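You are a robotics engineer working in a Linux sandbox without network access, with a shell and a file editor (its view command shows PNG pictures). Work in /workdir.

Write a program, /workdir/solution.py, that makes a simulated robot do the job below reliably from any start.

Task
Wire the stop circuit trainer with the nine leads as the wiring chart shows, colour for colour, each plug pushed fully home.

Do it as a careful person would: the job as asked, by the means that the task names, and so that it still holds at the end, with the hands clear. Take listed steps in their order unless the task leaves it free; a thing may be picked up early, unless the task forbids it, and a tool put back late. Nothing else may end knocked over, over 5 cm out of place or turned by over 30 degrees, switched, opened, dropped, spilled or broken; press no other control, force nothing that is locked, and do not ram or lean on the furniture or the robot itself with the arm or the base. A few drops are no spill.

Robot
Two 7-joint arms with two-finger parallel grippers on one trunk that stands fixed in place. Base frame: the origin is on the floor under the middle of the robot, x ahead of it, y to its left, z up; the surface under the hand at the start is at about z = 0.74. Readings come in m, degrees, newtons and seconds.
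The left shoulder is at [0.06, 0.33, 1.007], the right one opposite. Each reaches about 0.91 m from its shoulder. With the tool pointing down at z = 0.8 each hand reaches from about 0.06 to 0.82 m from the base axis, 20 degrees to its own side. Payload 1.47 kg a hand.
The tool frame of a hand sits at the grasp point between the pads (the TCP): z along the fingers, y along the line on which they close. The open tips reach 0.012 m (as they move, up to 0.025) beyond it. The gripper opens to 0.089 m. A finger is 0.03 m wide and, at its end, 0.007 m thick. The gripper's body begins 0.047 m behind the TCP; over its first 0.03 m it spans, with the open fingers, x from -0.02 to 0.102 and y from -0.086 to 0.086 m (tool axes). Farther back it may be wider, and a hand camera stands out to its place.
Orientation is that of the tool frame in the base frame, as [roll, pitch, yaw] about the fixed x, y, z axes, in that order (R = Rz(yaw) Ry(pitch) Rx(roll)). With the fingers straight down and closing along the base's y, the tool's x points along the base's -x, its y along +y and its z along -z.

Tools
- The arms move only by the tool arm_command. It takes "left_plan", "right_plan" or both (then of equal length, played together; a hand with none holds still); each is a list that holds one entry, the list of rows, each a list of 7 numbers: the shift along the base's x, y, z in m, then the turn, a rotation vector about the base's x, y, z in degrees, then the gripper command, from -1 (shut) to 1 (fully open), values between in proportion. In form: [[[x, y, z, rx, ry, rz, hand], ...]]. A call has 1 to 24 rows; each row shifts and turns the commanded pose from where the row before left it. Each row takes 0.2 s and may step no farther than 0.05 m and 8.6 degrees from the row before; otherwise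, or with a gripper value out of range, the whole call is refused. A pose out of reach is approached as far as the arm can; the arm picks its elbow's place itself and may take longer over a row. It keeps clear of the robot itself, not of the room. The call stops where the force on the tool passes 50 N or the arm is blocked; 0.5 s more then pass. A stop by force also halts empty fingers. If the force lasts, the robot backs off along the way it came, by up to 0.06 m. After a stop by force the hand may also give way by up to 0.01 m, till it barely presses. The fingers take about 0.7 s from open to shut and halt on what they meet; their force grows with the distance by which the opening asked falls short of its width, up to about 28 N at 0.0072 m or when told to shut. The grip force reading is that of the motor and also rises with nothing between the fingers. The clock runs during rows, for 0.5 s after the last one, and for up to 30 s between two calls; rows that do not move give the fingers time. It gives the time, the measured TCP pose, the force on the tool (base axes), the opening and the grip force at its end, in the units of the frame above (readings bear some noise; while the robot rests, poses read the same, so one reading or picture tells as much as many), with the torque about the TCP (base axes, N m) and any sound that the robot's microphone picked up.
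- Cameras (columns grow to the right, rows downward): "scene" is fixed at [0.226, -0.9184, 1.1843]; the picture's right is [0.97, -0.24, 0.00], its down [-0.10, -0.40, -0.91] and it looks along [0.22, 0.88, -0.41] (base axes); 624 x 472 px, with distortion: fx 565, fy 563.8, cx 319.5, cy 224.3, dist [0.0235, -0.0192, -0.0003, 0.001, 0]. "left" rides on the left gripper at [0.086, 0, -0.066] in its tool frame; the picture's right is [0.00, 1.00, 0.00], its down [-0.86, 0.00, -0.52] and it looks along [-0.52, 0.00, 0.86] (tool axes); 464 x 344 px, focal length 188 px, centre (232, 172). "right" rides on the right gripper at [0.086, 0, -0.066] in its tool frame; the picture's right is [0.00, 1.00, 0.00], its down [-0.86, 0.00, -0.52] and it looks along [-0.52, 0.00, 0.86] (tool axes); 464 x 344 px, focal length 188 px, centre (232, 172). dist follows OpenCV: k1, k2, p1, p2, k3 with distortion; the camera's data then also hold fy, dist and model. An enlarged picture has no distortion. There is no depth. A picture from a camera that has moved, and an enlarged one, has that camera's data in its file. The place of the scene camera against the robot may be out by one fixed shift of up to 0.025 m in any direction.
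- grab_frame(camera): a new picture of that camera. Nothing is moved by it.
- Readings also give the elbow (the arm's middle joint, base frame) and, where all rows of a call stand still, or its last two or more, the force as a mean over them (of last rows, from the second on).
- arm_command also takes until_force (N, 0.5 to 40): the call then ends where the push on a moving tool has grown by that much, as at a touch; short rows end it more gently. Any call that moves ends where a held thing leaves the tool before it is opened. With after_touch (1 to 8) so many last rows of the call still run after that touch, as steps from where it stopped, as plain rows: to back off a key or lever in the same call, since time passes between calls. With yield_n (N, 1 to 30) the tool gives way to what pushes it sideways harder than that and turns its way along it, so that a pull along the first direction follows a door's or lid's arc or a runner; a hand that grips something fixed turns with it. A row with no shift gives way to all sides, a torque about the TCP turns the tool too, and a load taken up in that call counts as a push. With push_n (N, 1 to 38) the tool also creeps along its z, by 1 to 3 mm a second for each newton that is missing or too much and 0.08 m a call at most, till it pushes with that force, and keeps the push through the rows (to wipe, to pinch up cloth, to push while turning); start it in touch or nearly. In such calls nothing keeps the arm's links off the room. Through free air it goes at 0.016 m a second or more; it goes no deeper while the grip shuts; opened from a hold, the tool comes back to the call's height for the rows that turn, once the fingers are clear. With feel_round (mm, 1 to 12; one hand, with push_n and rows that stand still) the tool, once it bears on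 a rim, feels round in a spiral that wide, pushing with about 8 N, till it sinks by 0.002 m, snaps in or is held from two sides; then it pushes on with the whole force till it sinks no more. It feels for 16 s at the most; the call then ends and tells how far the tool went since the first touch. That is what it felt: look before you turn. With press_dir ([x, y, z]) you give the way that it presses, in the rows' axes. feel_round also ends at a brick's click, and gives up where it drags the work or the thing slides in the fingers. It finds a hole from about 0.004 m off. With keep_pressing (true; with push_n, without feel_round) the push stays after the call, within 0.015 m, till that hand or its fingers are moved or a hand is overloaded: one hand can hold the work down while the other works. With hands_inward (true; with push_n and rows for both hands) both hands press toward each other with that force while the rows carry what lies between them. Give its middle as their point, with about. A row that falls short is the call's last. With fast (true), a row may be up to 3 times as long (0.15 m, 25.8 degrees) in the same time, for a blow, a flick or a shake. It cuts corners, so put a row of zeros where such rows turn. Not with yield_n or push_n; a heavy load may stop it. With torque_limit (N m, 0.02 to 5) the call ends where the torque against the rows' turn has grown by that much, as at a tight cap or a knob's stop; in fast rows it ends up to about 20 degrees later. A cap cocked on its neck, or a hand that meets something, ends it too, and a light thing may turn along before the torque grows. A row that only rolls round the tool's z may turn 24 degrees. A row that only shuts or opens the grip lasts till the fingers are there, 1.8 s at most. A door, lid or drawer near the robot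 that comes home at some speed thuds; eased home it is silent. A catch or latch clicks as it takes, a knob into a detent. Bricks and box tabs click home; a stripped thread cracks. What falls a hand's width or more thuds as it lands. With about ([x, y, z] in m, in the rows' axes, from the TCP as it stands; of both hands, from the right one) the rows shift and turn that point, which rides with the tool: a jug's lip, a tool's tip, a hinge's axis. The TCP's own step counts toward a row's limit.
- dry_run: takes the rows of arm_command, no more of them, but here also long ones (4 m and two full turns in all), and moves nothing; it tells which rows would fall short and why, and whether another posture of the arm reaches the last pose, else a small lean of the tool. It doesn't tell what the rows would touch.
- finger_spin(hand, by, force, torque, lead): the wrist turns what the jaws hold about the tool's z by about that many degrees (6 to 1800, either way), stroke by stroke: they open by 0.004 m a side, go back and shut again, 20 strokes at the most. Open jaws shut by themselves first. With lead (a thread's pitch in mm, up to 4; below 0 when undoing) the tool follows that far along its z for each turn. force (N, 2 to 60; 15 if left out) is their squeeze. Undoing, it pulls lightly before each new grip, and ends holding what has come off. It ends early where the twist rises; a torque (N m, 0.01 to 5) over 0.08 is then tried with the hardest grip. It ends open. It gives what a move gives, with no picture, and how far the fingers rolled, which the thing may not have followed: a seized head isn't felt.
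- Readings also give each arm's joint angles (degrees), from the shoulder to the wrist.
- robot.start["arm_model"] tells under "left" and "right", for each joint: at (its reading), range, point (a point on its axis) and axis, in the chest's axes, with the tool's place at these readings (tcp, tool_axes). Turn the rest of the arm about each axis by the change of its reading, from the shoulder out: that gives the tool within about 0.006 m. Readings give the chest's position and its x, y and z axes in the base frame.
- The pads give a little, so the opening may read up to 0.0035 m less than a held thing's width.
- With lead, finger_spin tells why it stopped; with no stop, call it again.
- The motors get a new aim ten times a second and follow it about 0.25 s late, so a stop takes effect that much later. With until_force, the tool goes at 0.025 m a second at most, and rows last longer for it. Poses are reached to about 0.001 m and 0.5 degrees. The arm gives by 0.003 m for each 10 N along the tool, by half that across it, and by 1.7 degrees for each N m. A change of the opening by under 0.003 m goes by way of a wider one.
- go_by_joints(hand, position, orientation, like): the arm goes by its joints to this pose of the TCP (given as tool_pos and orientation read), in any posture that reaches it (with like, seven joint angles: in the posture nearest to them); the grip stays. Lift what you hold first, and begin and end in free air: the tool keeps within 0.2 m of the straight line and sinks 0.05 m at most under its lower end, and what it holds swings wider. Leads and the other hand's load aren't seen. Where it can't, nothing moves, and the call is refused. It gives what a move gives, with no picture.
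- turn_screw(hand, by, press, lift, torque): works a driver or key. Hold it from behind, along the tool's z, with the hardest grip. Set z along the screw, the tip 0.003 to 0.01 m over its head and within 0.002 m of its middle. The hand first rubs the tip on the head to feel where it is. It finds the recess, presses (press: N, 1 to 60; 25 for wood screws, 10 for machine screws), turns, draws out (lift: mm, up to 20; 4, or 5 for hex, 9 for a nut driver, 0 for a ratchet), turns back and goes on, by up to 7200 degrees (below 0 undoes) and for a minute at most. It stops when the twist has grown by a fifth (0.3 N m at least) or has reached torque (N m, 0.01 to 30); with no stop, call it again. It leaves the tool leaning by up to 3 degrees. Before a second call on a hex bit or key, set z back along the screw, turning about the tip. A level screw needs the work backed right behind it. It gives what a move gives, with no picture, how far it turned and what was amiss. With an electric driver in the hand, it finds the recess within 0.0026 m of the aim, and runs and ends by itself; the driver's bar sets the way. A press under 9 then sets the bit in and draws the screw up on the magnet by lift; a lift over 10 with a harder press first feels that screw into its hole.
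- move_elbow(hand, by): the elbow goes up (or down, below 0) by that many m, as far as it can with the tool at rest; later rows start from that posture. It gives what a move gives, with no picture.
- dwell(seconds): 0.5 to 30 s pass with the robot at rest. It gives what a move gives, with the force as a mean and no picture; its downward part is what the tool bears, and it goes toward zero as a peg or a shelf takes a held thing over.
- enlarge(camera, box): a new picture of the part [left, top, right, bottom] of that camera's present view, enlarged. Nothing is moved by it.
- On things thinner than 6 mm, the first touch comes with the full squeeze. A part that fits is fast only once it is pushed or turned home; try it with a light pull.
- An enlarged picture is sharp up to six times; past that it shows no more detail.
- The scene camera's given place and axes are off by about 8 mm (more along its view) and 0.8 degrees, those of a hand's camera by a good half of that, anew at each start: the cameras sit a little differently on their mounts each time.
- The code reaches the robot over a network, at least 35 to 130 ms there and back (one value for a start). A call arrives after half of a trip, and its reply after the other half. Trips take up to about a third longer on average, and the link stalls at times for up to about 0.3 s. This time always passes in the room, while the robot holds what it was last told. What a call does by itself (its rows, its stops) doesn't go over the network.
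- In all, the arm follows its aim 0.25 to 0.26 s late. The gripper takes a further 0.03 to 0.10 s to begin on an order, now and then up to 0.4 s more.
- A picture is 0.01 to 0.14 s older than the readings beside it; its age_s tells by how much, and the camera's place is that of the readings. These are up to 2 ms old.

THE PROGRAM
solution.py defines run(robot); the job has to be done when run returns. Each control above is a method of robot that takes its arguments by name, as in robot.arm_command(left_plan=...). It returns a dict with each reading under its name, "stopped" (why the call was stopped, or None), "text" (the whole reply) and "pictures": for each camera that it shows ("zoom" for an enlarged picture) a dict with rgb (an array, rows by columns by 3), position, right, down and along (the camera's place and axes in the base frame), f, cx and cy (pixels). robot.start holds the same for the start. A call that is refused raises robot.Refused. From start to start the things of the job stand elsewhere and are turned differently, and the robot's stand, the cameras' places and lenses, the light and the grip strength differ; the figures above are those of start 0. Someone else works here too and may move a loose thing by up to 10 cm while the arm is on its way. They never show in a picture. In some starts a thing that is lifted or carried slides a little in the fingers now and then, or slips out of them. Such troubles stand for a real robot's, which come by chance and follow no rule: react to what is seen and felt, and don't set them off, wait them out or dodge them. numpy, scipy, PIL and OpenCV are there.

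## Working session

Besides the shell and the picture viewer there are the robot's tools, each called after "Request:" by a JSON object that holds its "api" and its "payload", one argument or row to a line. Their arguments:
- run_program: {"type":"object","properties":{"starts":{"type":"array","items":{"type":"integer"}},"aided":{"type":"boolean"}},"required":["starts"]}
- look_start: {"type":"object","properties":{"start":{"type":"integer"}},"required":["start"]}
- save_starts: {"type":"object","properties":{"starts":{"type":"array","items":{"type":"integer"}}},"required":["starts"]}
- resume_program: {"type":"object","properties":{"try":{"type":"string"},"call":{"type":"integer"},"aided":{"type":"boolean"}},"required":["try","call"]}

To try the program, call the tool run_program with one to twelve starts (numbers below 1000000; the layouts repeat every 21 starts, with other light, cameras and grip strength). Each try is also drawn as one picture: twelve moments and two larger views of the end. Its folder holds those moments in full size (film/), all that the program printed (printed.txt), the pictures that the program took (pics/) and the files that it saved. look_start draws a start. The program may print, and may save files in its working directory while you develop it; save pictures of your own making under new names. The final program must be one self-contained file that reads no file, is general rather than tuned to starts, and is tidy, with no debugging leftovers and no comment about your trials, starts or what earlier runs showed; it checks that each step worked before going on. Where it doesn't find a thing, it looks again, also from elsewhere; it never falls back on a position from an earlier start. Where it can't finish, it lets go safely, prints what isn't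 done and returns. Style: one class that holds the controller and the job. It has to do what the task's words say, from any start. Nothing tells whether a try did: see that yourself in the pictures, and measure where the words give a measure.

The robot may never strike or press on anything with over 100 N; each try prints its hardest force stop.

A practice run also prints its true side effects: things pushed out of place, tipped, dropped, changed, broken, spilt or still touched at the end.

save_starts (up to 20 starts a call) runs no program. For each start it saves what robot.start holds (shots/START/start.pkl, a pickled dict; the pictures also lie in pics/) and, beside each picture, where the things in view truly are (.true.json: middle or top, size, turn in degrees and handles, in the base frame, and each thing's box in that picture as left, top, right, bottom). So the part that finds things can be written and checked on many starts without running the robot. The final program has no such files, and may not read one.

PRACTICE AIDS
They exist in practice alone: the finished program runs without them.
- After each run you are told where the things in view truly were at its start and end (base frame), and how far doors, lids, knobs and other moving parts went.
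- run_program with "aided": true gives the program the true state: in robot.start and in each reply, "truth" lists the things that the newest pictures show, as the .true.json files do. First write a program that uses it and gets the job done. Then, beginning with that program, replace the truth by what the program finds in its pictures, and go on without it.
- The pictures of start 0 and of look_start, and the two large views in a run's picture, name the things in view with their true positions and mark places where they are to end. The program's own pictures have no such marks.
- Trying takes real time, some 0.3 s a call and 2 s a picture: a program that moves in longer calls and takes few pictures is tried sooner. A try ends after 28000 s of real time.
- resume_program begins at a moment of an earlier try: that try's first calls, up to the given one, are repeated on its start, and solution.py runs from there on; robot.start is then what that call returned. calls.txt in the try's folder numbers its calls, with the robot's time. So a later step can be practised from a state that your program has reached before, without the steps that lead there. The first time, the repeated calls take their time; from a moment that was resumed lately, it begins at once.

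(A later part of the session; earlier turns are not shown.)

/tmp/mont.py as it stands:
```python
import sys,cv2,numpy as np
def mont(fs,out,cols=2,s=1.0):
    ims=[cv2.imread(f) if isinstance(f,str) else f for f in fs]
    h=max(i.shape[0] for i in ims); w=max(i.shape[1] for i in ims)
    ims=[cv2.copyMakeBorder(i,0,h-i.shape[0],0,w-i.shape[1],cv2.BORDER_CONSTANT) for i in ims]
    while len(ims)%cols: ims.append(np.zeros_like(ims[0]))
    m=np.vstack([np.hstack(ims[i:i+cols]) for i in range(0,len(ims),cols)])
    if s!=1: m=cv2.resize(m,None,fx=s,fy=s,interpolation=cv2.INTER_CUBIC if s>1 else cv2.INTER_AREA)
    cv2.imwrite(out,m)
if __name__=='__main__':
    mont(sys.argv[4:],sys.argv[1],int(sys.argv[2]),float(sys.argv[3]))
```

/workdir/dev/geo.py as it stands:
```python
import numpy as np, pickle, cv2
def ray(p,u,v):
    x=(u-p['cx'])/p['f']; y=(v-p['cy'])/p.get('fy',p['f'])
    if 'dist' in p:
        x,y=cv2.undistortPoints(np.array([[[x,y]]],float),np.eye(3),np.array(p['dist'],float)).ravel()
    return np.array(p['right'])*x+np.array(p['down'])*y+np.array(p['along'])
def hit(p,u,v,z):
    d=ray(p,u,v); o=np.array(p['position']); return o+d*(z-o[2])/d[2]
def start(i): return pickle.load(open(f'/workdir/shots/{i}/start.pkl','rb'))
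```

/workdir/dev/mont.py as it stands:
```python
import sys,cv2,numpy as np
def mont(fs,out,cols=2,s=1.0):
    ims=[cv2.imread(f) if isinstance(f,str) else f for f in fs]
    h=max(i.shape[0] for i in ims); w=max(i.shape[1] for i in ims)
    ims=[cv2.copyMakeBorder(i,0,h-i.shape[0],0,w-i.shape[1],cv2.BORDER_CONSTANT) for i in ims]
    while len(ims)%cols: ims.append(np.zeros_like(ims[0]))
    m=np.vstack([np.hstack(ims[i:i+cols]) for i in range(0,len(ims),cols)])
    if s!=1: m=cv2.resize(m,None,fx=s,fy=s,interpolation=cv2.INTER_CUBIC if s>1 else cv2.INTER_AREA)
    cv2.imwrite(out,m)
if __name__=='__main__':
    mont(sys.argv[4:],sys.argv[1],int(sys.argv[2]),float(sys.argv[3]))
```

View /tmp/m.png

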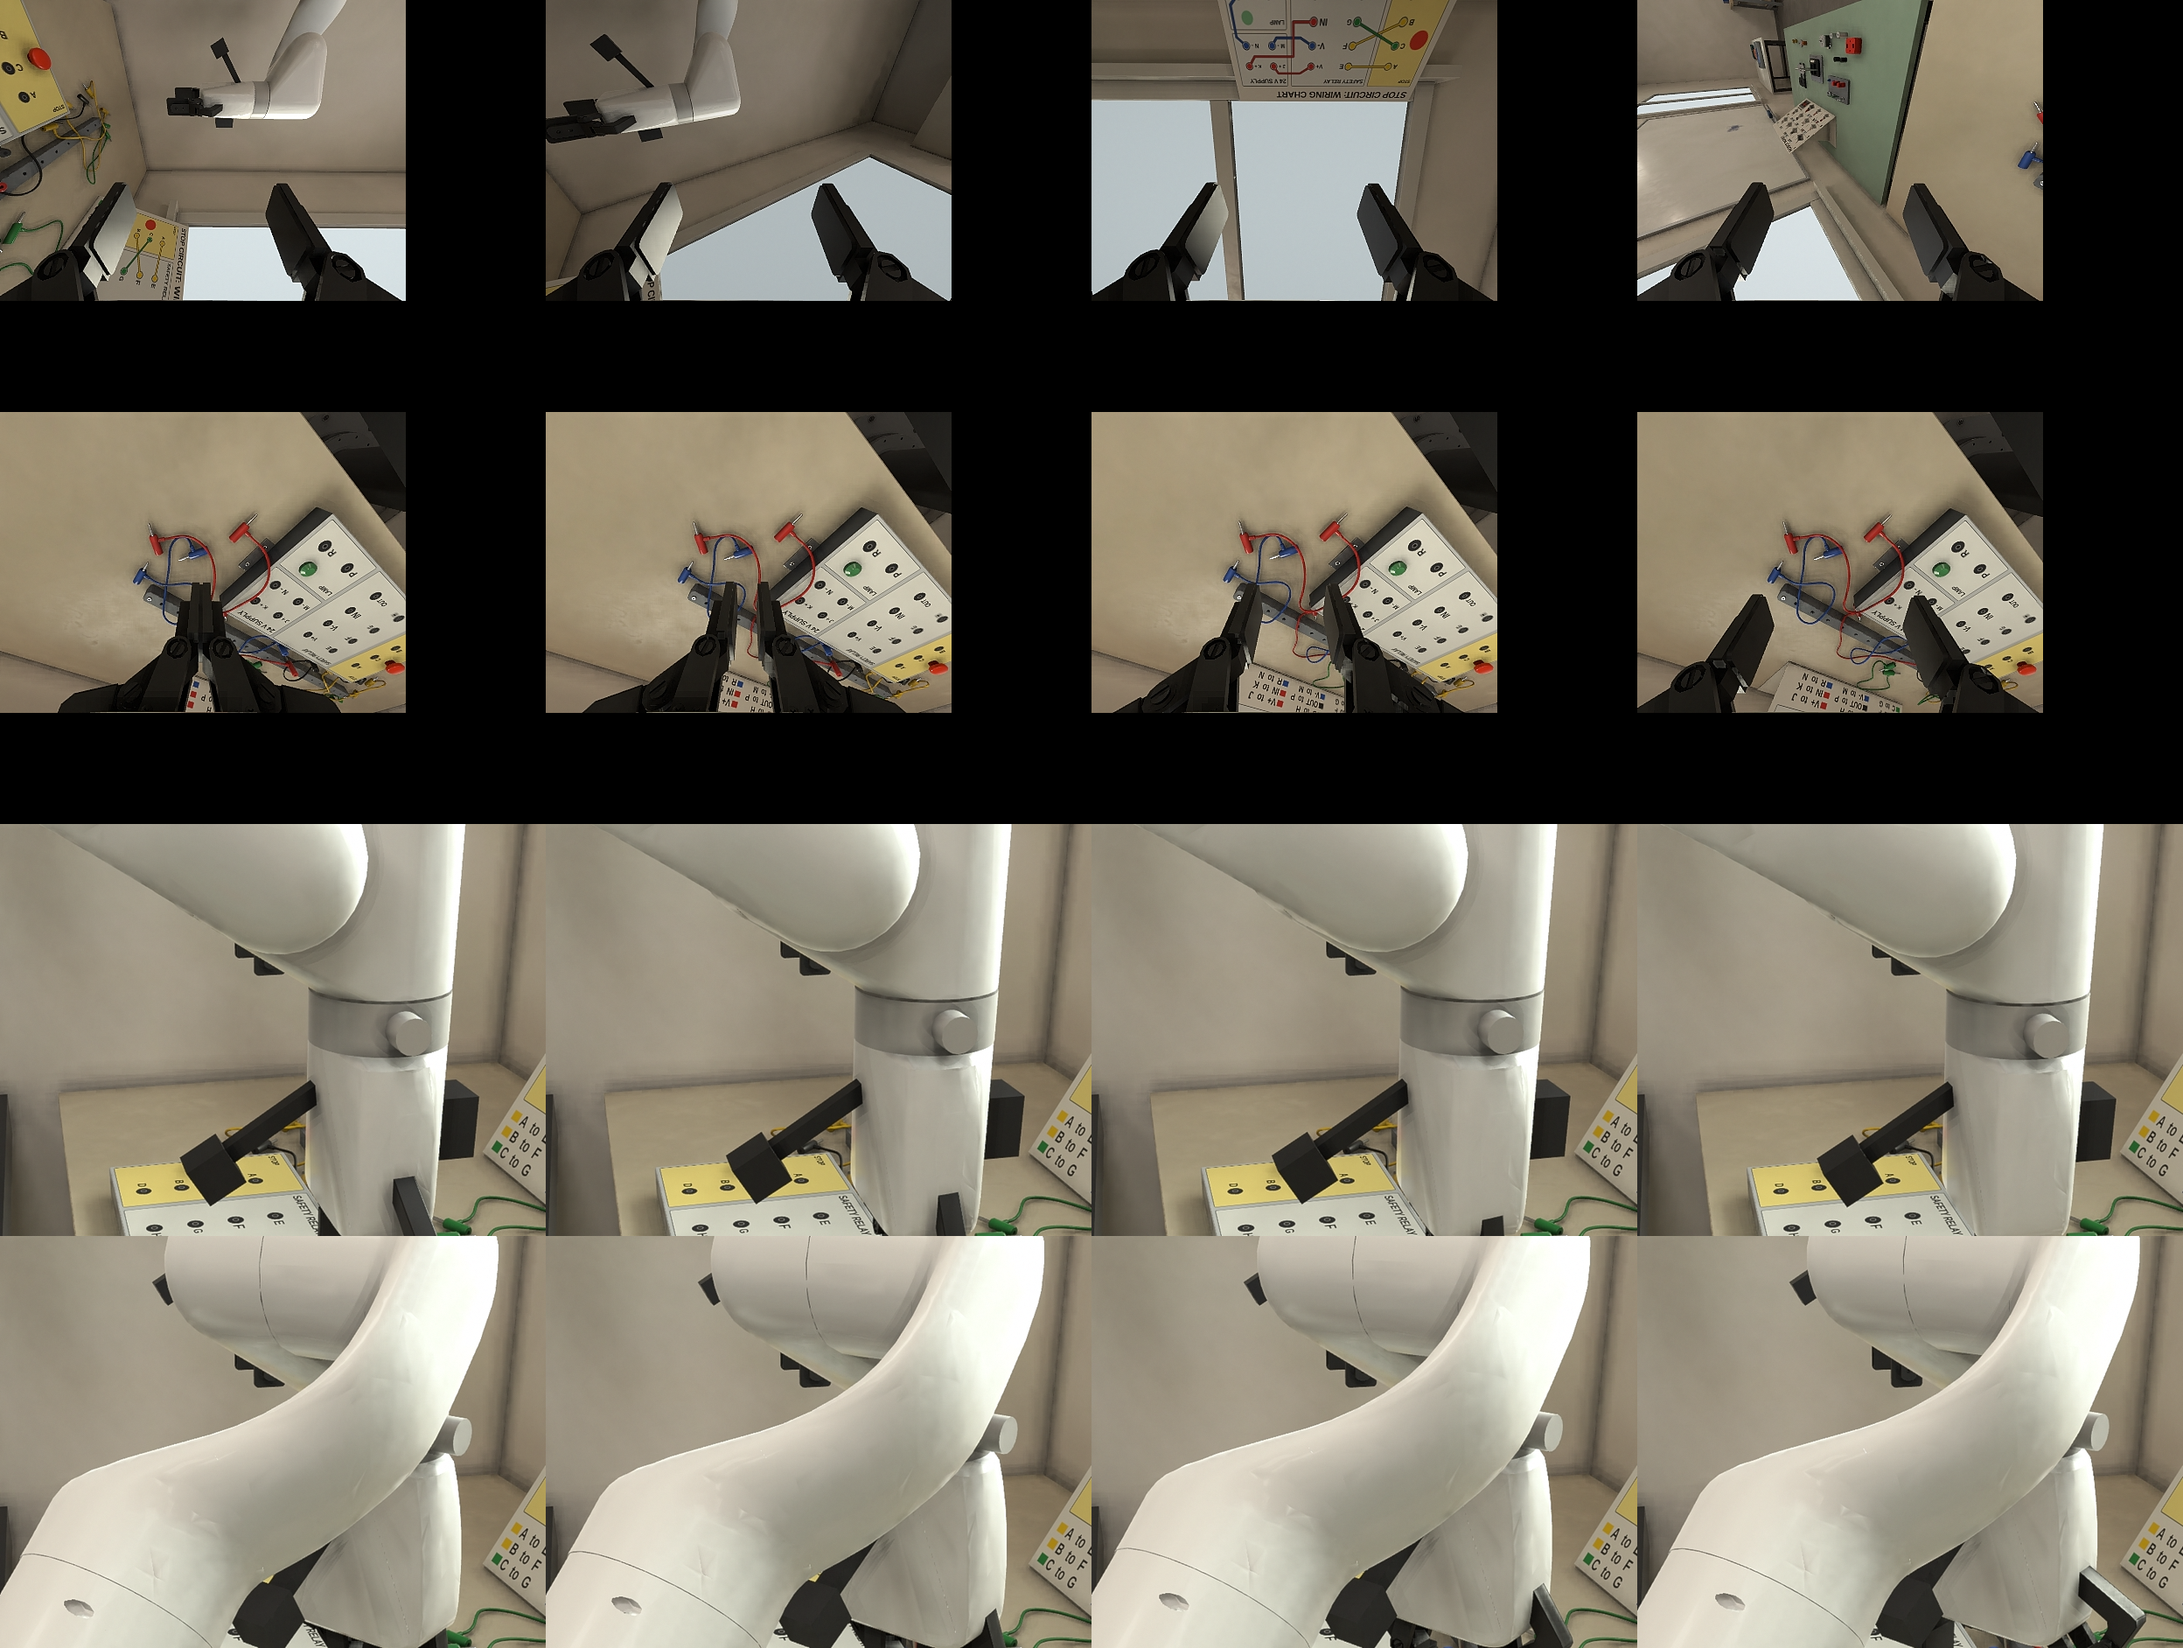

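```bash
cd /workdir
cat > dev/kin.py <<'EOF'
import numpy as np
from scipy.spatial.transform import Rotation as Rot
class Arm:
    def __init__(s,m,chest=(0,0,1.007)):
        s.q0=np.radians(m['at']); s.lim=np.radians(m['range']); s.P=np.array(m['point'])+chest
        s.A=np.array(m['axis']); s.A/=np.linalg.norm(s.A,axis=1)[:,None]
        s.tcp=np.array(m['tcp'])+chest; s.R=np.array(m['tool_axes']).T
        s.K=np.array([np.cross(np.eye(3),a) for a in s.A]); s.K2=s.K@s.K
    def fk(s,q):
        q=np.atleast_2d(q); n=len(q); R=np.tile(np.eye(3),(n,1,1)); t=np.zeros((n,3)); P=np.empty((n,7,3)); A=np.empty((n,7,3))
        for j in range(7):
            P[:,j]=R@s.P[j]+t; A[:,j]=R@s.A[j]
            d=(q[:,j]-s.q0[j])[:,None,None]
            R=R@(np.eye(3)+np.sin(d)*s.K[j]+(1-np.cos(d))*s.K2[j]); t=P[:,j]-R@s.P[j]
        return R@s.tcp+t,R@s.R,P,A
    def jac(s,q):
        p,R,P,A=s.fk(q); return p,R,np.concatenate([np.cross(A,p[:,None]-P),A],2).transpose(0,2,1)
    def ik(s,p,R,q,w=None,it=40):
        q=np.array(np.atleast_2d(q),float); w=np.ones(7) if w is None else np.array(w,float)
        for _ in range(it):
            pp,RR,J=s.jac(q); e=np.hstack([p-pp,Rot.from_matrix(R@RR.transpose(0,2,1)).as_rotvec()]); J=J*w
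            dq=w*(J.transpose(0,2,1)@np.linalg.solve(J@J.transpose(0,2,1)+1e-4*np.eye(6),e[...,None]))[...,0]
            dq*=np.minimum(1,0.4/(np.abs(dq).max(1,keepdims=True)+1e-9)); q=np.clip(q+dq,s.lim[:,0],s.lim[:,1])
        return q,np.linalg.norm(e,axis=1)
def tool(yaw,tilt=0,roll=0):
    "camera side towards yaw; tilt>0 raises the camera side"
    return (Rot.from_euler('z',yaw,degrees=True)*Rot.from_euler('y',-tilt,degrees=True)*Rot.from_euler('x',180+roll,degrees=True)).as_matrix()
EOF
cat > dev/ex.py <<'EOF'
import numpy as np, pickle, time, sys
from scipy.spatial.transform import Rotation as Rot
from kin import *
np.set_printoptions(precision=4,suppress=True,linewidth=200)
class Ex:
    def __init__(s,robot,start=0):
        s.robot=robot; s.r=robot.start
        m=robot.start.get('arm_model') or pickle.load(open(f'/workdir/shots/{start}/start.pkl','rb'))['arm_model']
        s.arm={h:Arm(m[h]) for h in m}; s.g={h:min(1,s.r[h+'_grip_width']/0.0445-1) for h in m}; s.log=[]; s.views=[]; s.v=True
    def pose(s,h): return np.array(s.r[h+'_tool_pos']),Rot.from_euler('xyz',s.r[h+'_orientation'],degrees=True).as_matrix()
    def q(s,h): return np.radians(s.r[h+'_joint angles'])
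    def show(s,h,t,tag=''):
        r=s.r
        if s.v: print(tag,'%.1f'%(time.time()-t),r['time_s'],r[h+'_tool_pos'],r[h+'_orientation'],r[h+'_joint angles'],r[h+'_grip_width'],r[h+'_finger_force'],r[h+'_wrist_force'],[l[:150] for l in r['text'].split('\n') if not l.startswith(('left_','right_','chest','time','stops so')) and 'allow a turn' not in l])
    def go(s,h,p=None,R=None,g=None,step=0.045,turn=8,extra=0,**kw):
        p0,R0=s.pose(h); p=p0 if p is None else np.array(p); R=R0 if R is None else R
        if g is not None: s.g[h]=g
        d=p-p0; rv=Rot.from_matrix(R@R0.T).as_rotvec(degrees=True)
        n=int(min(24-extra,max(1,np.ceil(np.linalg.norm(d)/step),np.ceil(np.linalg.norm(rv)/turn)))); t=time.time(); q0=s.q(h)
        s.r=s.robot.arm_command(**{h+'_plan':[[[*d/n,*rv/n,s.g[h]]]*n+[[0]*6+[s.g[h]]]*extra]},**kw)
        s.log.append((h,q0,n,p,R,s.q(h))); s.show(h,t,'go'); return s.r
    def jgo(s,h,p,R,j3=0,j7=0):
        base=np.array([0.06,0.33 if h=='left' else -0.33]); a=np.arctan2(*(np.array(p[:2])-base)[::-1])*s.arm[h].A[0,2]
        q,e=s.arm[h].ik(np.array(p),R,[a,0,np.radians(j3),2,0,1,np.radians(j7)],w=[1,1,0,1,1,1,1]); t=time.time()
        s.r=s.robot.go_by_joints(hand=h,position=list(p),orientation=list(Rot.from_matrix(R).as_euler('xyz',degrees=True)),like=list(np.degrees(q[0])))
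        if s.v: print('like',np.degrees(q[0]).round(0),e)
        s.show(h,t,'jgo')
    def snap(s,h,box=None,tag=None):
        a=(s.robot.grab_frame(camera=h)['pictures'][h] if box is None else s.robot.enlarge(camera=h,box=list(box))['pictures']['zoom'])
        a=dict(a,hand=h,tag=tag,state={k:v for k,v in s.r.items() if k.startswith(('left_','right_'))}); s.views.append(a); return a
    def save(s): pickle.dump(dict(log=s.log,views=s.views),open('out.pkl','wb'))
EOF
cat > solution.py <<'EOF'
import sys; sys.path.insert(0,'/workdir/dev')
from ex import *
def run(robot):
    e=Ex(robot); print('T0',time.time())
    h='right'
    e.jgo(h,[0.45,-0.25,1.0],tool(0,31))
    print(robot.dry_run(right_plan=[[[0.1,0.1,0,0,0,0,1]]]))
    Z=[116,60,348,232]
    for p,R in [([0.42,-0.2,0.93],tool(0,31)),([0.42,-0.2,0.93],tool(0,31)),([0.42,-0.15,0.9],tool(60,31)),([0.40,-0.15,0.9],tool(100,0)),([0.40,-0.2,0.9],tool(0,0)),([0.42,-0.22,0.9],tool(-80,20)),([0.40,-0.2,0.85],tool(-30,45)),([0.45,-0.2,0.88],tool(20,60)),([0.42,-0.15,1.0],tool(20,31)),([0.4,-0.2,0.83],tool(0,15))]:
        e.go(h,p,R); e.snap(h,Z); e.snap(h)
    e.go(h,[0.35,-0.55,1.0],tool(-20,20))
    h='left'
    e.jgo(h,[0.42,0.0,1.0],tool(-30,31))
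    for p,R in [([0.42,0.0,0.93],tool(0,31)),([0.42,-0.05,0.9],tool(-60,31)),([0.40,-0.05,0.9],tool(-120,0)),([0.40,0.0,0.9],tool(-30,0)),([0.42,0.0,0.9],tool(60,10)),([0.40,0,0.85],tool(-30,45)),([0.42,-0.05,1.0],tool(-20,31))]:
        e.go(h,p,R); e.snap(h,Z); e.snap(h)
    e.go(h,[0.5,0.1,1.0],tool(20,10,-20)); e.snap(h)
    e.go(h,[0.5,0.1,0.9],tool(-60,0)); e.snap(h)
    e.go(h,[0.6,0.1,0.95],tool(-90,0)); e.snap(h)
    e.save(); print('T1',time.time())
EOF
```

```text
(no output)
```

Request:
{"api": "run_program", "payload": {
  "starts": [0,21,42]
}}

```text
start 0: the program ran to its end; ended at 55 s after 61 calls; force stops 0; side effects: none; picture: runs/006_start0/film.png
truly, at the start (base frame, m): yellow lead middle [0.526, 0.147, 0.759]; yellow plug middle [0.456, 0.194, 0.745], turned -60.0 degrees; yellow plug middle [0.504, 0.048, 0.747], turned -9.0 degrees; yellow lead middle [0.584, 0.123, 0.75]; yellow plug middle [0.538, 0.237, 0.746], turned 138.0 degrees; yellow plug middle [0.477, 0.103, 0.747], turned -43.0 degrees; green lead middle [0.628, 0.12, 0.75]; green plug middle [0.563, 0.2, 0.747], turned -86.0 degrees; green plug middle [0.606, 0.208, 0.746], turned -68.0 degrees; green lead middle [0.676, -0.105, 0.747]; green plug middle [0.62, -0.097, 0.746], turned -155.0 degrees; green plug middle [0.607, -0.132, 0.745], turned 82.0 degrees; black lead middle [0.514, 0.003, 0.757]; black plug middle [0.489, -0.074, 0.762], turned -136.0 degrees; black plug middle [0.484, 0.164, 0.746], turned -47.0 degrees; blue lead middle [0.543, -0.216, 0.761]
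truly, at the end (base frame, m): yellow lead middle [0.526, 0.147, 0.759]; yellow plug middle [0.456, 0.194, 0.745], turned -60.0 degrees; yellow plug middle [0.504, 0.048, 0.747], turned -9.0 degrees; yellow lead middle [0.584, 0.123, 0.75]; yellow plug middle [0.538, 0.237, 0.746], turned 138.0 degrees; yellow plug middle [0.477, 0.103, 0.747], turned -43.0 degrees; green lead middle [0.628, 0.12, 0.75]; green plug middle [0.563, 0.2, 0.747], turned -86.0 degrees; green plug middle [0.606, 0.208, 0.746], turned -68.0 degrees; green lead middle [0.676, -0.105, 0.747]; green plug middle [0.62, -0.097, 0.746], turned -155.0 degrees; green plug middle [0.607, -0.132, 0.745], turned 82.0 degrees; black lead middle [0.514, 0.003, 0.757]; black plug middle [0.489, -0.074, 0.762], turned -136.0 degrees; black plug middle [0.484, 0.164, 0.746], turned -47.0 degrees; blue lead middle [0.543, -0.216, 0.761]
998, -0.2002, 0.9002] [-179.8, 0.2, 0.0] [52.8, -17.8, -31.3, 144.2, -11.3, 51.8, 29.8] 0.0886 0.0 [0.5, 0.2, -0.4] []
go 3.0 16.9 [0.4197, -0.221, 0.9] [179.9, -20.3, -79.9] [40.4, -8.5, -13.0, 138.0, -24.8, 59.3, 122.0] 0.0886 0.1 [0.6, -0.9, -0.3] []
go 1.4 18.9 [0.4, -0.1989, 0.8503] [-179.8, -44.8, -30.3] [40.7, -11.9, -2.4, 158.6, -75.7, 43.0, 131.5] 0.0886 0.0 [0.0, 0.0, 0.9] []
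go 1.6 21.0 [0.4497, -0.2009, 0.8801] [179.4, -59.8, 20.5] [54.4, -19.5, -41.3, 159.8, -174.9, 24.4, 161.4] 0.0886 0.0 [0.1, -0.9, 0.4] []
go 1.8 23.3 [0.4195, -0.1497, 0.9993] [-179.8, -31.1, 20.1] [-47.0, -28.0, 53.8, 126.8, -138.8, -44.8, 146.0] 0.0886 0.1 [-0.4, 0.2, -0.5] []
go 1.1 24.9 [0.4005, -0.2002, 0.8301] [180.0, -15.0, -0.2] [-86.0, -30.5, 93.5, 135.3, -130.4, -36.9, 153.2] 0.0886 0.0 [0.5, 0.0, -0.2] []
go 2.7 27.5 [0.3495, -0.5512, 1.0011] [-180.0, -20.0, -20.1] [-96.3, -12.9, 43.8, 120.3, -155.9, -53.9, 136.4] 0.0886 0.0 [-0.6, 1.4, -0.2] []
like [ 44. -15.   0. 139. -16.  27.  26.] [0.]
jgo 5.0 31.9 [0.42, 0.0002, 0.9994] [179.9, -31.1, -30.1] [41.8, -15.5, 2.0, 139.7, -14.7, 26.1, 25.3] 0.0886 0.1 [-0.5, -0.8, -0.2] []
go 2.4 33.3 [0.4204, -0.0003, 0.9313] [179.9, -31.0, 0.2] [30.2, -4.7, 18.4, 135.6, -40.4, 34.2, 80.0] 0.0886 0.1 [0.1, 0.0, -0.2] []
go 2.1 35.6 [0.4191, -0.0499, 0.8997] [179.9, -30.9, -59.9] [36.1, 2.2, 12.1, 138.4, 32.3, 10.7, -42.2] 0.0886 0.0 [-0.5, 0.2, -0.6] []
go 2.1 38.1 [0.4002, -0.0498, 0.9] [-179.9, 0.0, -120.3] [36.5, 11.8, 12.3, 114.2, -3.1, 54.2, -69.9] 0.0886 0.1 [-0.2, 0.5, -0.1] []
go 2.3 41.2 [0.4001, 0.0005, 0.9] [179.9, -0.2, -30.0] [38.6, 5.1, 5.6, 122.6, -0.6, 52.2, 14.5] 0.0886 0.1 [-0.4, 0.7, -0.1] []
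go 2.7 44.2 [0.4206, 0.0001, 0.8998] [180.0, -9.9, 60.4] [44.8, 9.9, 1.5, 116.1, -11.6, 57.5, 113.2] 0.0886 0.1 [-0.3, -0.2, -0.8] []
go 2.7 47.4 [0.4005, 0.0006, 0.8491] [-179.6, -44.6, -30.6] [41.8, 3.4, -0.1, 140.2, -132.9, 11.1, 141.4] 0.0886 0.0 [0.4, 0.1, 0.3] []
go 1.6 49.1 [0.4206, -0.0494, 0.9988] [179.9, -31.1, -20.0] [57.3, -7.0, -7.0, 129.4, -29.6, 33.5, 51.5] 0.0886 0.0 [0.7, 0.8, 0.0] []
go 1.5 51.0 [0.4991, 0.0988, 1.0014] [160.2, -10.1, 20.1] [49.9, -11.0, -23.3, 129.6, 3.6, 39.4, 42.2] 0.0886 0.0 [0.3, 1.0, -0.2] []
go 2.5 53.8 [0.5003, 0.0997, 0.9001] [179.8, 0.1, -60.2] [54.7, 10.7, -28.5, 116.8, 6.4, 54.1, -37.3] 0.0886 0.0 [-0.4, 0.1, 0.4] []
go 1.4 55.2 [0.5995, 0.1006, 0.9496] [-179.7, -0.1, -90.0] [42.3, 24.8, -23.9, 89.3, 10.5, 67.8, -73.6] 0.0886 0.0 [-0.1, -1.0, -1.0] []
T1 1797867863.3415387

start 21: the program ran to its end; ended at 58 s after 61 calls; force stops 0; side effects: none; picture: runs/006_start21/film.png
truly, at the start (base frame, m): yellow lead middle [0.527, 0.147, 0.759]; yellow plug middle [0.457, 0.194, 0.745], turned -60.0 degrees; yellow plug middle [0.504, 0.048, 0.747], turned -9.0 degrees; yellow lead middle [0.584, 0.123, 0.75]; yellow plug middle [0.538, 0.237, 0.746], turned 138.0 degrees; yellow plug middle [0.477, 0.103, 0.747], turned -43.0 degrees; green lead middle [0.628, 0.12, 0.75]; green plug middle [0.563, 0.199, 0.747], turned -86.0 degrees; green plug middle [0.607, 0.208, 0.746], turned -68.0 degrees; green lead middle [0.676, -0.105, 0.747]; green plug middle [0.62, -0.097, 0.746], turned -155.0 degrees; green plug middle [0.607, -0.132, 0.745], turned 82.0 degrees; black lead middle [0.514, 0.002, 0.757]; black plug middle [0.489, -0.074, 0.762], turned -136.0 degrees; black plug middle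 [0.485, 0.164, 0.746], turned -47.0 degrees; blue lead middle [0.543, -0.217, 0.761]
truly, at the end (base frame, m): yellow lead middle [0.527, 0.147, 0.759]; yellow plug middle [0.457, 0.194, 0.745], turned -60.0 degrees; yellow plug middle [0.504, 0.048, 0.747], turned -9.0 degrees; yellow lead middle [0.584, 0.123, 0.75]; yellow plug middle [0.538, 0.237, 0.746], turned 138.0 degrees; yellow plug middle [0.477, 0.103, 0.747], turned -43.0 degrees; green lead middle [0.628, 0.12, 0.75]; green plug middle [0.563, 0.199, 0.747], turned -86.0 degrees; green plug middle [0.607, 0.208, 0.746], turned -68.0 degrees; green lead middle [0.676, -0.105, 0.747]; green plug middle [0.62, -0.097, 0.746], turned -155.0 degrees; green plug middle [0.607, -0.132, 0.745], turned 82.0 degrees; black lead middle [0.514, 0.002, 0.757]; black plug middle [0.489, -0.074, 0.762], turned -136.0 degrees; black plug middle [0.485, 0.164, 0.746], turned -47.0 degrees; blue lead middle [0.543, -0.217, 0.761]
2005, 0.8997] [-179.7, 0.0, -0.5] [52.9, -17.8, -31.4, 144.3, -11.5, 51.5, 30.4] 0.0888 0.1 [-0.3, -0.5, -0.8] []
go 2.4 17.1 [0.4201, -0.2203, 0.8998] [-180.0, -20.2, -79.8] [41.2, -8.5, -13.8, 137.9, -24.9, 59.2, 122.0] 0.0888 0.0 [-1.0, 0.1, 0.7] []
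go 1.5 19.3 [0.3995, -0.2, 0.8509] [179.8, -44.9, -30.2] [41.5, -12.0, -3.1, 158.6, -75.3, 43.6, 131.1] 0.0888 0.0 [0.3, -0.4, -0.7] []
go 1.7 21.6 [0.45, -0.201, 0.8803] [179.8, -59.9, 20.5] [55.5, -20.0, -42.8, 159.8, -175.6, 24.4, 161.4] 0.0888 0.0 [-0.1, -0.3, 0.4] []
go 1.3 23.8 [0.4212, -0.1478, 0.9992] [180.0, -31.2, 20.1] [-46.3, -26.8, 54.3, 126.0, -140.6, -43.9, 148.2] 0.0888 0.1 [0.0, 0.0, -0.2] []
go 1.4 25.4 [0.3987, -0.2024, 0.8293] [179.8, -14.8, -0.1] [-85.7, -31.3, 92.7, 135.8, -129.4, -37.5, 151.8] 0.0888 0.1 [0.7, 0.3, -0.9] []
go 2.6 28.8 [0.3515, -0.5471, 0.9995] [180.0, -20.1, -20.1] [-93.4, -12.8, 42.0, 120.7, -156.5, -53.4, 137.6] 0.0888 0.1 [0.5, 0.6, 0.0] []
like [ 44. -15.   0. 139. -16.  27.  26.] [0.]
jgo 2.5 32.9 [0.4204, 0.0007, 0.9999] [-179.9, -31.0, -30.1] [42.6, -15.4, 1.2, 139.4, -15.5, 26.6, 25.8] 0.0885 0.0 [-0.5, -0.6, 0.8] []
go 2.2 34.5 [0.4197, -0.0011, 0.9306] [179.7, -31.2, 0.3] [31.5, -4.6, 17.2, 135.8, -41.0, 33.9, 80.7] 0.0885 0.1 [-0.8, -0.6, -0.8] []
go 2.0 36.9 [0.4194, -0.0503, 0.9003] [180.0, -30.6, -60.1] [37.1, 2.2, 10.9, 138.2, 31.1, 11.2, -41.2] 0.0885 0.1 [-0.2, -0.2, 0.3] []
go 1.8 39.7 [0.4001, -0.0495, 0.9] [-179.8, -0.1, -120.0] [37.4, 11.6, 11.4, 114.3, -2.8, 54.1, -69.8] 0.0885 0.0 [-0.3, -0.2, -0.1] []
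go 2.3 42.9 [0.3998, -0.0002, 0.899] [-180.0, -0.2, -30.1] [39.4, 5.2, 4.8, 122.6, -0.6, 52.0, 14.6] 0.0885 0.1 [0.1, 0.1, -0.7] []
go 2.1 46.1 [0.4205, -0.0005, 0.9006] [179.9, -9.8, 60.2] [45.3, 9.7, 1.1, 116.2, -11.5, 57.3, 113.0] 0.0885 0.0 [0.1, 0.3, 0.3] []
go 2.5 49.4 [0.3997, -0.0003, 0.851] [179.8, -45.1, -30.1] [42.3, 3.1, -0.3, 140.3, -134.1, 11.3, 143.0] 0.0885 0.0 [0.2, 0.3, 0.2] []
go 1.3 51.3 [0.4186, -0.0505, 1.0013] [-179.8, -31.0, -20.2] [58.5, -7.2, -7.7, 129.0, -29.8, 34.4, 51.8] 0.0885 0.2 [0.6, 0.6, -0.5] []
go 1.5 53.3 [0.5019, 0.1001, 0.9985] [160.0, -9.7, 19.9] [50.9, -10.5, -24.7, 129.4, 4.5, 39.2, 40.9] 0.0885 0.1 [-0.3, -0.6, -0.3] []
go 2.7 56.2 [0.4999, 0.101, 0.9001] [-179.9, -0.2, -59.7] [57.1, 10.4, -30.9, 117.5, 6.7, 53.5, -37.0] 0.0885 0.1 [0.5, 0.4, -0.4] []
go 1.4 57.8 [0.6003, 0.0996, 0.9492] [-179.9, 0.0, -90.2] [43.7, 25.5, -25.8, 88.7, 11.6, 68.4, -74.4] 0.0885 0.0 [-0.7, 0.7, 0.1] []
T1 1797867862.3149836

start 42: the program ran to its end; ended at 56 s after 61 calls; force stops 0; side effects: none; picture: runs/006_start42/film.png
truly, at the start (base frame, m): yellow lead middle [0.526, 0.147, 0.759]; yellow plug middle [0.456, 0.194, 0.745], turned -60.0 degrees; yellow plug middle [0.504, 0.048, 0.747], turned -9.0 degrees; yellow lead middle [0.584, 0.123, 0.75]; yellow plug middle [0.538, 0.237, 0.746], turned 138.0 degrees; yellow plug middle [0.477, 0.103, 0.747], turned -43.0 degrees; green lead middle [0.628, 0.12, 0.75]; green plug middle [0.563, 0.2, 0.747], turned -86.0 degrees; green plug middle [0.606, 0.208, 0.746], turned -68.0 degrees; green lead middle [0.676, -0.105, 0.747]; green plug middle [0.62, -0.097, 0.746], turned -155.0 degrees; green plug middle [0.607, -0.132, 0.745], turned 82.0 degrees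; black lead middle [0.514, 0.003, 0.757]; black plug middle [0.489, -0.074, 0.762], turned -136.0 degrees; black plug middle [0.484, 0.164, 0.746], turned -47.0 degrees; blue lead middle [0.543, -0.216, 0.761]
truly, at the end (base frame, m): yellow lead middle [0.526, 0.147, 0.759]; yellow plug middle [0.456, 0.194, 0.745], turned -60.0 degrees; yellow plug middle [0.504, 0.048, 0.747], turned -9.0 degrees; yellow lead middle [0.584, 0.123, 0.75]; yellow plug middle [0.538, 0.237, 0.746], turned 138.0 degrees; yellow plug middle [0.477, 0.103, 0.747], turned -43.0 degrees; green lead middle [0.628, 0.12, 0.75]; green plug middle [0.563, 0.2, 0.747], turned -86.0 degrees; green plug middle [0.606, 0.208, 0.746], turned -68.0 degrees; green lead middle [0.676, -0.105, 0.747]; green plug middle [0.62, -0.097, 0.746], turned -155.0 degrees; green plug middle [0.607, -0.132, 0.745], turned 82.0 degrees; black lead middle [0.514, 0.003, 0.757]; black plug middle [0.489, -0.074, 0.762], turned -136.0 degrees; black plug middle [0.484, 0.164, 0.746], turned -47.0 degrees; blue lead middle [0.543, -0.216, 0.761]
1994, 0.8999] [179.9, 0.2, -0.2] [52.9, -17.6, -31.0, 144.1, -11.4, 51.9, 30.4] 0.0888 0.0 [0.0, 0.4, -0.1] []
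go 2.2 16.4 [0.4198, -0.2205, 0.9011] [179.7, -19.9, -80.0] [40.4, -8.5, -13.2, 137.7, -24.3, 59.6, 121.7] 0.0888 0.0 [0.1, -0.1, 0.3] []
go 1.9 18.6 [0.4001, -0.1999, 0.8493] [179.8, -45.2, -29.7] [40.6, -11.6, -2.3, 158.7, -76.4, 43.2, 131.8] 0.0888 0.1 [-0.5, -0.2, -0.4] []
go 2.0 20.7 [0.4496, -0.2003, 0.8806] [-179.8, -59.8, 20.0] [55.6, -20.1, -42.8, 159.7, -175.1, 24.1, 161.1] 0.0888 0.0 [-0.4, 0.4, -0.3] []
go 2.0 22.6 [0.4216, -0.1491, 1.0003] [180.0, -31.3, 19.8] [-45.8, -26.7, 53.7, 126.0, -141.0, -43.8, 148.6] 0.0888 0.1 [-1.2, 1.0, 0.0] []
go 1.7 24.3 [0.3978, -0.1998, 0.8293] [180.0, -14.8, 0.1] [-85.3, -30.9, 92.8, 135.9, -129.5, -37.2, 152.0] 0.0888 0.2 [-0.1, -0.7, -0.4] []
go 2.6 27.5 [0.3524, -0.5496, 0.9993] [179.8, -20.0, -19.6] [-93.9, -12.2, 42.6, 120.2, -157.0, -53.3, 137.5] 0.0888 0.0 [-0.4, -0.4, 0.0] []
like [ 44. -15.   0. 139. -16.  27.  26.] [0.]
jgo 3.3 31.8 [0.4196, 0.0001, 0.9998] [179.9, -31.0, -30.2] [41.8, -15.5, 2.0, 139.6, -14.4, 26.4, 24.9] 0.0888 0.0 [0.3, -0.6, 0.9] []
go 1.8 33.2 [0.4203, -0.0007, 0.931] [179.8, -31.0, 0.3] [30.2, -4.6, 18.4, 135.6, -40.4, 34.0, 80.1] 0.0888 0.1 [-0.4, -0.4, -0.7] []
go 2.1 35.6 [0.4199, -0.05, 0.8983] [-179.9, -30.9, -60.1] [35.1, 2.4, 13.1, 138.4, 32.0, 10.4, -42.1] 0.0888 0.1 [0.3, -0.5, -0.2] []
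go 2.4 38.2 [0.4007, -0.049, 0.9011] [-179.5, -0.2, -120.1] [35.5, 11.5, 13.2, 114.5, -3.2, 53.9, -69.8] 0.0888 0.1 [-0.2, -0.6, 0.3] []
go 2.7 41.3 [0.3992, -0.0004, 0.9] [179.7, 0.2, -29.6] [37.7, 5.3, 6.6, 122.2, -0.4, 52.7, 14.9] 0.0888 0.1 [0.6, 0.0, 0.6] []
go 2.1 44.5 [0.4202, -0.0001, 0.8993] [179.9, -10.1, 59.7] [43.9, 9.8, 2.6, 116.3, -12.0, 57.2, 113.0] 0.0888 0.1 [-0.2, 0.1, -0.6] []
go 2.2 47.6 [0.3989, -0.0001, 0.8508] [179.6, -44.9, -29.7] [40.8, 3.1, 1.0, 140.4, -133.1, 11.2, 142.3] 0.0888 0.1 [-0.4, -0.9, 0.3] []
go 1.6 49.3 [0.4212, -0.0521, 0.9998] [-179.7, -30.8, -20.2] [55.5, -6.5, -4.9, 128.6, -29.0, 34.2, 51.1] 0.0888 0.1 [1.2, -0.5, 0.3] []
go 1.5 51.2 [0.4989, 0.1009, 1.0002] [160.2, -10.1, 20.1] [47.9, -11.0, -21.6, 130.0, 4.3, 39.2, 41.4] 0.0888 0.1 [0.3, 0.0, 0.2] []
go 2.3 54.0 [0.5006, 0.1011, 0.9005] [179.7, -0.2, -60.3] [53.8, 10.4, -27.7, 117.1, 6.4, 53.9, -37.6] 0.0888 0.0 [0.5, 0.0, 0.7] []
go 1.3 55.5 [0.601, 0.0988, 0.9487] [179.9, 0.0, -90.0] [41.5, 25.4, -23.0, 88.3, 10.4, 68.5, -73.4] 0.0888 0.2 [1.1, -0.3, -0.7] []
T1 1797867861.3320074
```

```bash
cd /workdir; head -12 runs/006_start0/printed.txt | cut -c1-330; cat > /tmp/f.py <<'EOF'
import sys; sys.path.insert(0,'/workdir/dev')
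from ex import *
from scipy.optimize import least_squares
m=pickle.load(open('shots/0/start.pkl','rb'))['arm_model']; arm={h:Arm(m[h]) for h in m}
L=pickle.load(open('runs/006_start0/out.pkl','rb'))['log']
def sim(h,q,n,p,R,w,gain,mid):
    a=arm[h]; p0,R0,_,_=a.fk(q); p0=p0[0];R0=R0[0]; rv=Rot.from_matrix(R@R0.T).as_rotvec(); q=q.copy()
    for k in range(1,2*n+1):
        f=k/(2*n); pt=p0+(p-p0)*f; Rt=Rot.from_rotvec(rv*f).as_matrix()@R0
        J=a.jac(q)[2][0]; nv=np.linalg.svd(J)[2][-1]; q=q+nv*(nv@(gain*(mid-q)))
        q=a.ik(pt,Rt,q,w,it=3)[0][0]
    return q
for h,q0,n,p,R,q1 in L:
    q=sim(h,q0,n,p,R,np.ones(7),0,0); a=arm[h]; nv=np.linalg.svd(a.jac(q1)[2][0])[2][-1]; nv*=np.sign(nv[0])
    print(h[0],n,np.degrees(q1).round(0),np.degrees(q1-q).round(0),nv.round(2),'fk',((a.fk(q1)[0][0]-p)*1e3).round(1))
EOF
python3 /tmp/f.py
```

```text
T0 1797867776.986331
like [ 14. -35.   0. 155. -14.  31.  24.] [0.]
jgo 3.1 4.0 [0.4501, -0.2502, 1.0] [-179.9, -31.2, -0.2] [13.9, -35.5, -0.2, 155.0, -14.0, 30.9, 24.0] 0.0886 0.1 [0.9, 0.2, 0.2] []
{'stopped': None, 'text': 'every row is in reach', 'every row is in reach': '', 'pictures': {}}
go 1.3 5.4 [0.4187, -0.1995, 0.931] [180.0, -30.7, 0.2] [12.1, -31.8, 11.3, 163.3, -16.4, 20.2, 37.1] 0.0886 0.1 [0.8, -0.5, 0.5] []
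go 0.8 6.2 [0.4208, -0.1996, 0.9286] [179.9, -31.1, -0.2] [10.9, -31.1, 12.4, 163.4, -17.2, 19.2, 38.3] 0.0886 0.1 [0.4, 0.4, 0.2] []
go 2.1 8.6 [0.4206, -0.1505, 0.8999] [179.9, -30.9, 60.2] [67.3, -28.7, -50.6, 159.1, -2.8, 16.8, -41.9] 0.0886 0.1 [-0.3, -0.1, -1.1] []
go 1.9 10.7 [0.4006, -0.1497, 0.9003] [180.0, -0.2, 99.9] [74.1, -15.7, -45.1, 140.1, -13.8, 51.8, -61.2] 0.0886 0.2 [-0.1, 0.4, -0.6] []
go 2.7 14.0 [0.3998, -0.2002, 0.9002] [-179.8, 0.2, 0.0] [52.8, -17.8, -31.3, 144.2, -11.3, 51.8, 29.8] 0.0886 0.0 [0.5, 0.2, -0.4] []
go 3.0 16.9 [0.4197, -0.221, 0.9] [179.9, -20.3, -79.9] [40.4, -8.5, -13.0, 138.0, -24.8, 59.3, 122.0] 0.0886 0.1 [0.6, -0.9, -0.3] []
go 1.4 18.9 [0.4, -0.1989, 0.8503] [-179.8, -44.8, -30.3] [40.7, -11.9, -2.4, 158.6, -75.7, 43.0, 131.5] 0.0886 0.0 [0.0, 0.0, 0.9] []
go 1.6 21.0 [0.4497, -0.2009, 0.8801] [179.4, -59.8, 20.5] [54.4, -19.5, -41.3, 159.8, -174.9, 24.4, 161.4] 0.0886 0.0 [0.1, -0.9, 0.4] []
r 3 [ 12. -32.  11. 163. -16.  20.  37.] [ 0. -0. -0. -0.  1.  1. -1.] [ 0.4   0.05 -0.5  -0.03 -0.62  0.06  0.44] fk [-1.1  0.4  1.4]
r 1 [ 11. -31.  12. 163. -17.  19.  38.] [-1.  0.  1. -0. -0. -0.  1.] [ 0.4   0.06 -0.49 -0.03 -0.63  0.07  0.44] fk [ 0.5  0.  -1.7]
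r 8 [ 67. -29. -51. 159.  -3.  17. -42.] [-0.  0.  1. -0.  1.  0. -1.] [ 0.28 -0.16 -0.4  -0.01 -0.69  0.01  0.5 ] fk [ 0.4 -0.3  0.3]
r 7 [ 74. -16. -45. 140. -14.  52. -61.] [-1.  0.  1. -0.  1. -0. -1.] [ 0.66 -0.17 -0.62 -0.01 -0.3   0.06  0.24] fk [1.1 0.3 0.8]
r 13 [ 53. -18. -31. 144. -11.  52.  30.] [-1.  0.  1. -0.  1.  0. -1.] [ 0.66 -0.12 -0.64 -0.01 -0.29  0.04  0.23] fk [-0.2 -0.6  0.3]
r 11 [ 40.  -8. -13. 138. -25.  59. 122.] [-0.  0.  0.  0. -0.  0. -0.] [ 0.71 -0.02 -0.69 -0.01 -0.11  0.04  0.09] fk [-0.5 -0.6 -0.4]
r 7 [ 41. -12.  -2. 159. -76.  43. 132.] [-1. -0.  1. -0.  1. -0. -0.] [ 0.7  -0.   -0.69 -0.01 -0.08  0.13  0.04] fk [-0.2  1.3  0.3]
r 7 [  54.  -20.  -41.  160. -175.   24.  161.] [ 13.  -3. -15.   0.   0.  -0.  -9.] [ 0.55 -0.17 -0.66  0.01  0.19  0.02 -0.44] fk [-0.4 -0.8 -0.3]
r 4 [ -47.  -28.   54.  127. -139.  -45.  146.] [-3. -3.  1.  1.  5. -2. -5.] [ 0.47  0.33 -0.17 -0.09 -0.55  0.23  0.53] fk [-1.1 -0.  -1. ]
r 4 [ -86.  -30.   94.  135. -130.  -37.  153.] [ 1. -3. -2.  1.  5. -2. -5.] [ 0.1  -0.4  -0.28  0.11  0.59 -0.27 -0.56] fk [ 0.2 -0.6 -0.1]
r 9 [ -96.  -13.   44.  120. -156.  -54.  136.] [-4. -1.  3.  0.  2. -1. -2.] [ 0.71  0.16 -0.53 -0.03 -0.29  0.08  0.3 ] fk [-0.3 -0.9  1. ]
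l 4 [ 30.  -5.  18. 136. -40.  34.  80.] [-0. -0.  1. -0.  0.  0. -0.] [ 0.71  0.02 -0.7  -0.01 -0.09  0.04  0.06] fk [ 0.3 -0.7  1.6]
l 8 [ 36.   2.  12. 138.  32.  11. -42.] [-1. -0.  1.  0. -0.  0.  0.] [ 0.71 -0.   -0.7  -0.01  0.08  0.01 -0.06] fk [-0.6  0.  -0.2]
l 9 [ 36.  12.  12. 114.  -3.  54. -70.] [-1. -0.  1.  0. -0. -0. -0.] [ 0.67 -0.03 -0.71  0.    0.18 -0.01 -0.13] fk [ 0.2  0.5 -0.4]
l 12 [ 39.   5.   6. 123.  -1.  52.  15.] [-1. -0.  1.  0. -0. -0. -0.] [ 0.7  -0.01 -0.71  0.    0.08 -0.   -0.06] fk [-0.2  0.7 -0.5]
l 12 [ 45.  10.   2. 116. -12.  58. 113.] [-1.  0.  1. -0. -0.  0.  0.] [ 0.68 -0.   -0.71  0.01  0.14 -0.02 -0.1 ] fk [ 1.   0.6 -0.4]
l 12 [  42.    3.   -0.  140. -133.   11.  141.] [-1.  0.  1. -0.  0. -0. -1.] [ 0.71  0.   -0.7  -0.01 -0.04 -0.03  0.07] fk [-0.1  0.6 -1. ]
l 4 [ 57.  -7.  -7. 129. -30.  34.  52.] [ 6.  0. -6.  0. -1. -0.  1.] [ 0.71 -0.01 -0.69 -0.01 -0.14  0.04  0.1 ] fk [ 0.9  0.7 -1.1]
l 6 [ 50. -11. -23. 130.   4.  39.  42.] [-2.  0.  2. -0.  0.  0.  0.] [ 0.69 -0.06 -0.66  0.   -0.23 -0.01  0.17] fk [-0.6 -1.1  1.4]
l 11 [ 55.  11. -29. 117.   6.  54. -37.] [ 2.  0. -2. -0.  1.  0. -1.] [ 0.67  0.07 -0.71 -0.    0.18  0.02 -0.13] fk [ 0.9  0.3 -0.1]
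l 4 [ 42.  25. -24.  89.  10.  68. -74.] [-1. -1.  1.  1. -1. -1.  0.] [ 0.56  0.11 -0.71 -0.01  0.34  0.05 -0.21] fk [-0.1  0.5 -0.4]
```

```bash
cd /workdir; cat > /tmp/ba.py <<'EOF'
import sys; sys.path.insert(0,'/workdir/dev')
from ex import *
from geo import *
import cv2
from scipy.optimize import least_squares
def rect(v,z,x0,x1,y0,y1,res):
    Rc=np.array([v['right'],v['down'],v['along']]); K=np.array([[v['f'],0,v['cx']-0.5],[0,v['f'],v['cy']-0.5],[0,0,1]])
    M=np.array([[0,-res,x1],[-res,0,y1],[0,0,z]],float); M[:,2]-=v['position']
    H=K@Rc@M
    return cv2.warpPerspective(v['rgb'],H,(int((y1-y0)/res),int((x1-x0)/res)),flags=cv2.INTER_LINEAR|cv2.WARP_INVERSE_MAP),H
def rings(v,z=0.77):
    res=0.0005; im,H=rect(v,z,0.25,0.52,-0.35,0.15,res); g=im.astype(np.float32)[...,:2].mean(2)
    yy,xx=np.mgrid[-24:25,-24:25]; r=np.hypot(xx,yy)*res
    T=np.clip((r-0.0075)/0.001+0.5,0,1).astype(np.float32); mask=((r>0.004)&(r<0.0098)).astype(np.float32)
    s=cv2.matchTemplate(g,T,cv2.TM_CCOEFF_NORMED,mask=mask); s=np.nan_to_num(s,posinf=0,neginf=0); s[s>1.001]=0
    out=[]
    for i,j in zip(*np.nonzero((s>0.8)&(s==cv2.dilate(s,np.ones((15,15)))))):
        if min(i,j)<1 or i>=s.shape[0]-1 or j>=s.shape[1]-1: continue
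        di=0.5*(s[i-1,j]-s[i+1,j])/(s[i-1,j]-2*s[i,j]+s[i+1,j]); dj=0.5*(s[i,j-1]-s[i,j+1])/(s[i,j-1]-2*s[i,j]+s[i,j+1])
        u=H@[j+24+dj,i+24+di,1]; out.append((u[0]/u[2]+0.5,u[1]/u[2]+0.5,0.52-(i+24+di)*res,0.15-(j+24+dj)*res,s[i,j]))
    return np.array(out).reshape(-1,5)
if __name__=='__main__':
  for st in (0,21,42):
    V=[v for v in pickle.load(open(f'runs/006_start{st}/out.pkl','rb'))['views'] if v['f']>300]
    S=np.array([(x,y) for x in (0.305,0.347,0.389,0.431) for y in (0.035,-0.06,-0.147)]+[(x,y) for x in (0.305,0.389,0.431) for y in (-0.232,-0.29)])
    obs=[]
    for k,v in enumerate(V):
        for u,w,x,y,s in rings(v):
            d=np.hypot(*(S-[x,y]).T)
            if d.min()<0.02: obs.append((k,d.argmin(),u,w))
    obs=np.array(obs); K=obs[:,0].astype(int); I=obs[:,1].astype(int); Hh=np.array([v['hand']=='left' for v in V]).astype(int)
    Rc=np.array([[v['right'],v['down'],v['along']] for v in V]); C=np.array([v['position'] for v in V]); f=np.array([v['f'] for v in V]); c=np.array([[v['cx'],v['cy']] for v in V])
    def res(x):
        cal=x[:14].reshape(2,7); P=np.c_[x[15:].reshape(-1,2),np.full(18,x[14])]
        q=np.einsum('nij,nj->ni',Rc[K],P[I]-C[K])-cal[Hh[K],:3]; q=Rot.from_rotvec(cal[Hh[K],3:6]).apply(q)
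        return ((q[:,:2]/q[:,2:]*(f[K]*(1+cal[Hh[K],6]))[:,None]+c[K]-obs[:,2:])*q[:,2:]/f[K][:,None]).ravel()*1e3
    r=least_squares(res,np.r_[np.zeros(14),0.77,S.ravel()],loss='soft_l1',f_scale=0.3)
    print(st,len(obs),'rms mm',np.sqrt((r.fun**2).mean()),'z',r.x[14]); cal=r.x[:14].reshape(2,7); print(cal[:,:3]*1e3,np.degrees(cal[:,3:6]),cal[:,6])
    print('per view',np.array([np.sqrt((r.fun.reshape(-1,2)[K==k]**2).mean()) if (K==k).any() else 0 for k in range(len(V))]).round(2),np.bincount(K))
    if st==0: print(r.x[15:].reshape(-1,2))
    P=r.x[15:].reshape(-1,2); d=P[9]-P[10]+P[10]-P[17]+P[0]-P[13]; a=np.arctan2(-d[0],d[1]); Q=(P-P[10])@np.array([[np.cos(a),-np.sin(a)],[np.sin(a),np.cos(a)]]); print(np.degrees(a),(Q*1e3).round(1).tolist())
    print([ (Rot.from_euler('xyz',v['state'][v['hand']+'_orientation'],degrees=True).inv().apply(v['position']-np.array(v['state'][v['hand']+'_tool_pos']))*1e3).round(1).tolist() for v in V[:12]])
EOF
python3 /tmp/ba.py
```

```text
Traceback (most recent call last):
  File "/tmp/ba.py", line 31, in <module>
    obs=np.array(obs); K=obs[:,0].astype(int); I=obs[:,1].astype(int); Hh=np.array([v['hand']=='left' for v in V]).astype(int)
                         ~~~^^^^^
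IndexError: too many indices for array: array is 1-dimensional, but 2 were indexed
```

```bash
cd /workdir; cat > /tmp/t.py <<'EOF'
import sys; sys.path.insert(0,'/tmp')
from ba import *
from mont import mont
V=[v for v in pickle.load(open(f'runs/006_start0/out.pkl','rb'))['views']]
print([(v['f'],v['cx'],v['cy']) for v in V[:4]])
ims=[rect(v,0.77,0.25,0.52,-0.35,0.15,0.001)[0][...,::-1] for v in V[:4]]+[v['rgb'][...,::-1] for v in V[-3:]]
mont(ims,'/tmp/m.png',4,0.8)
print(rings(V[0]))
EOF
python3 /tmp/t.py
```

```text
[(376.2, 232.0, 224.0), (188.1, 232.0, 172.0), (376.2, 232.0, 224.0), (188.1, 232.0, 172.0)]
[]
```

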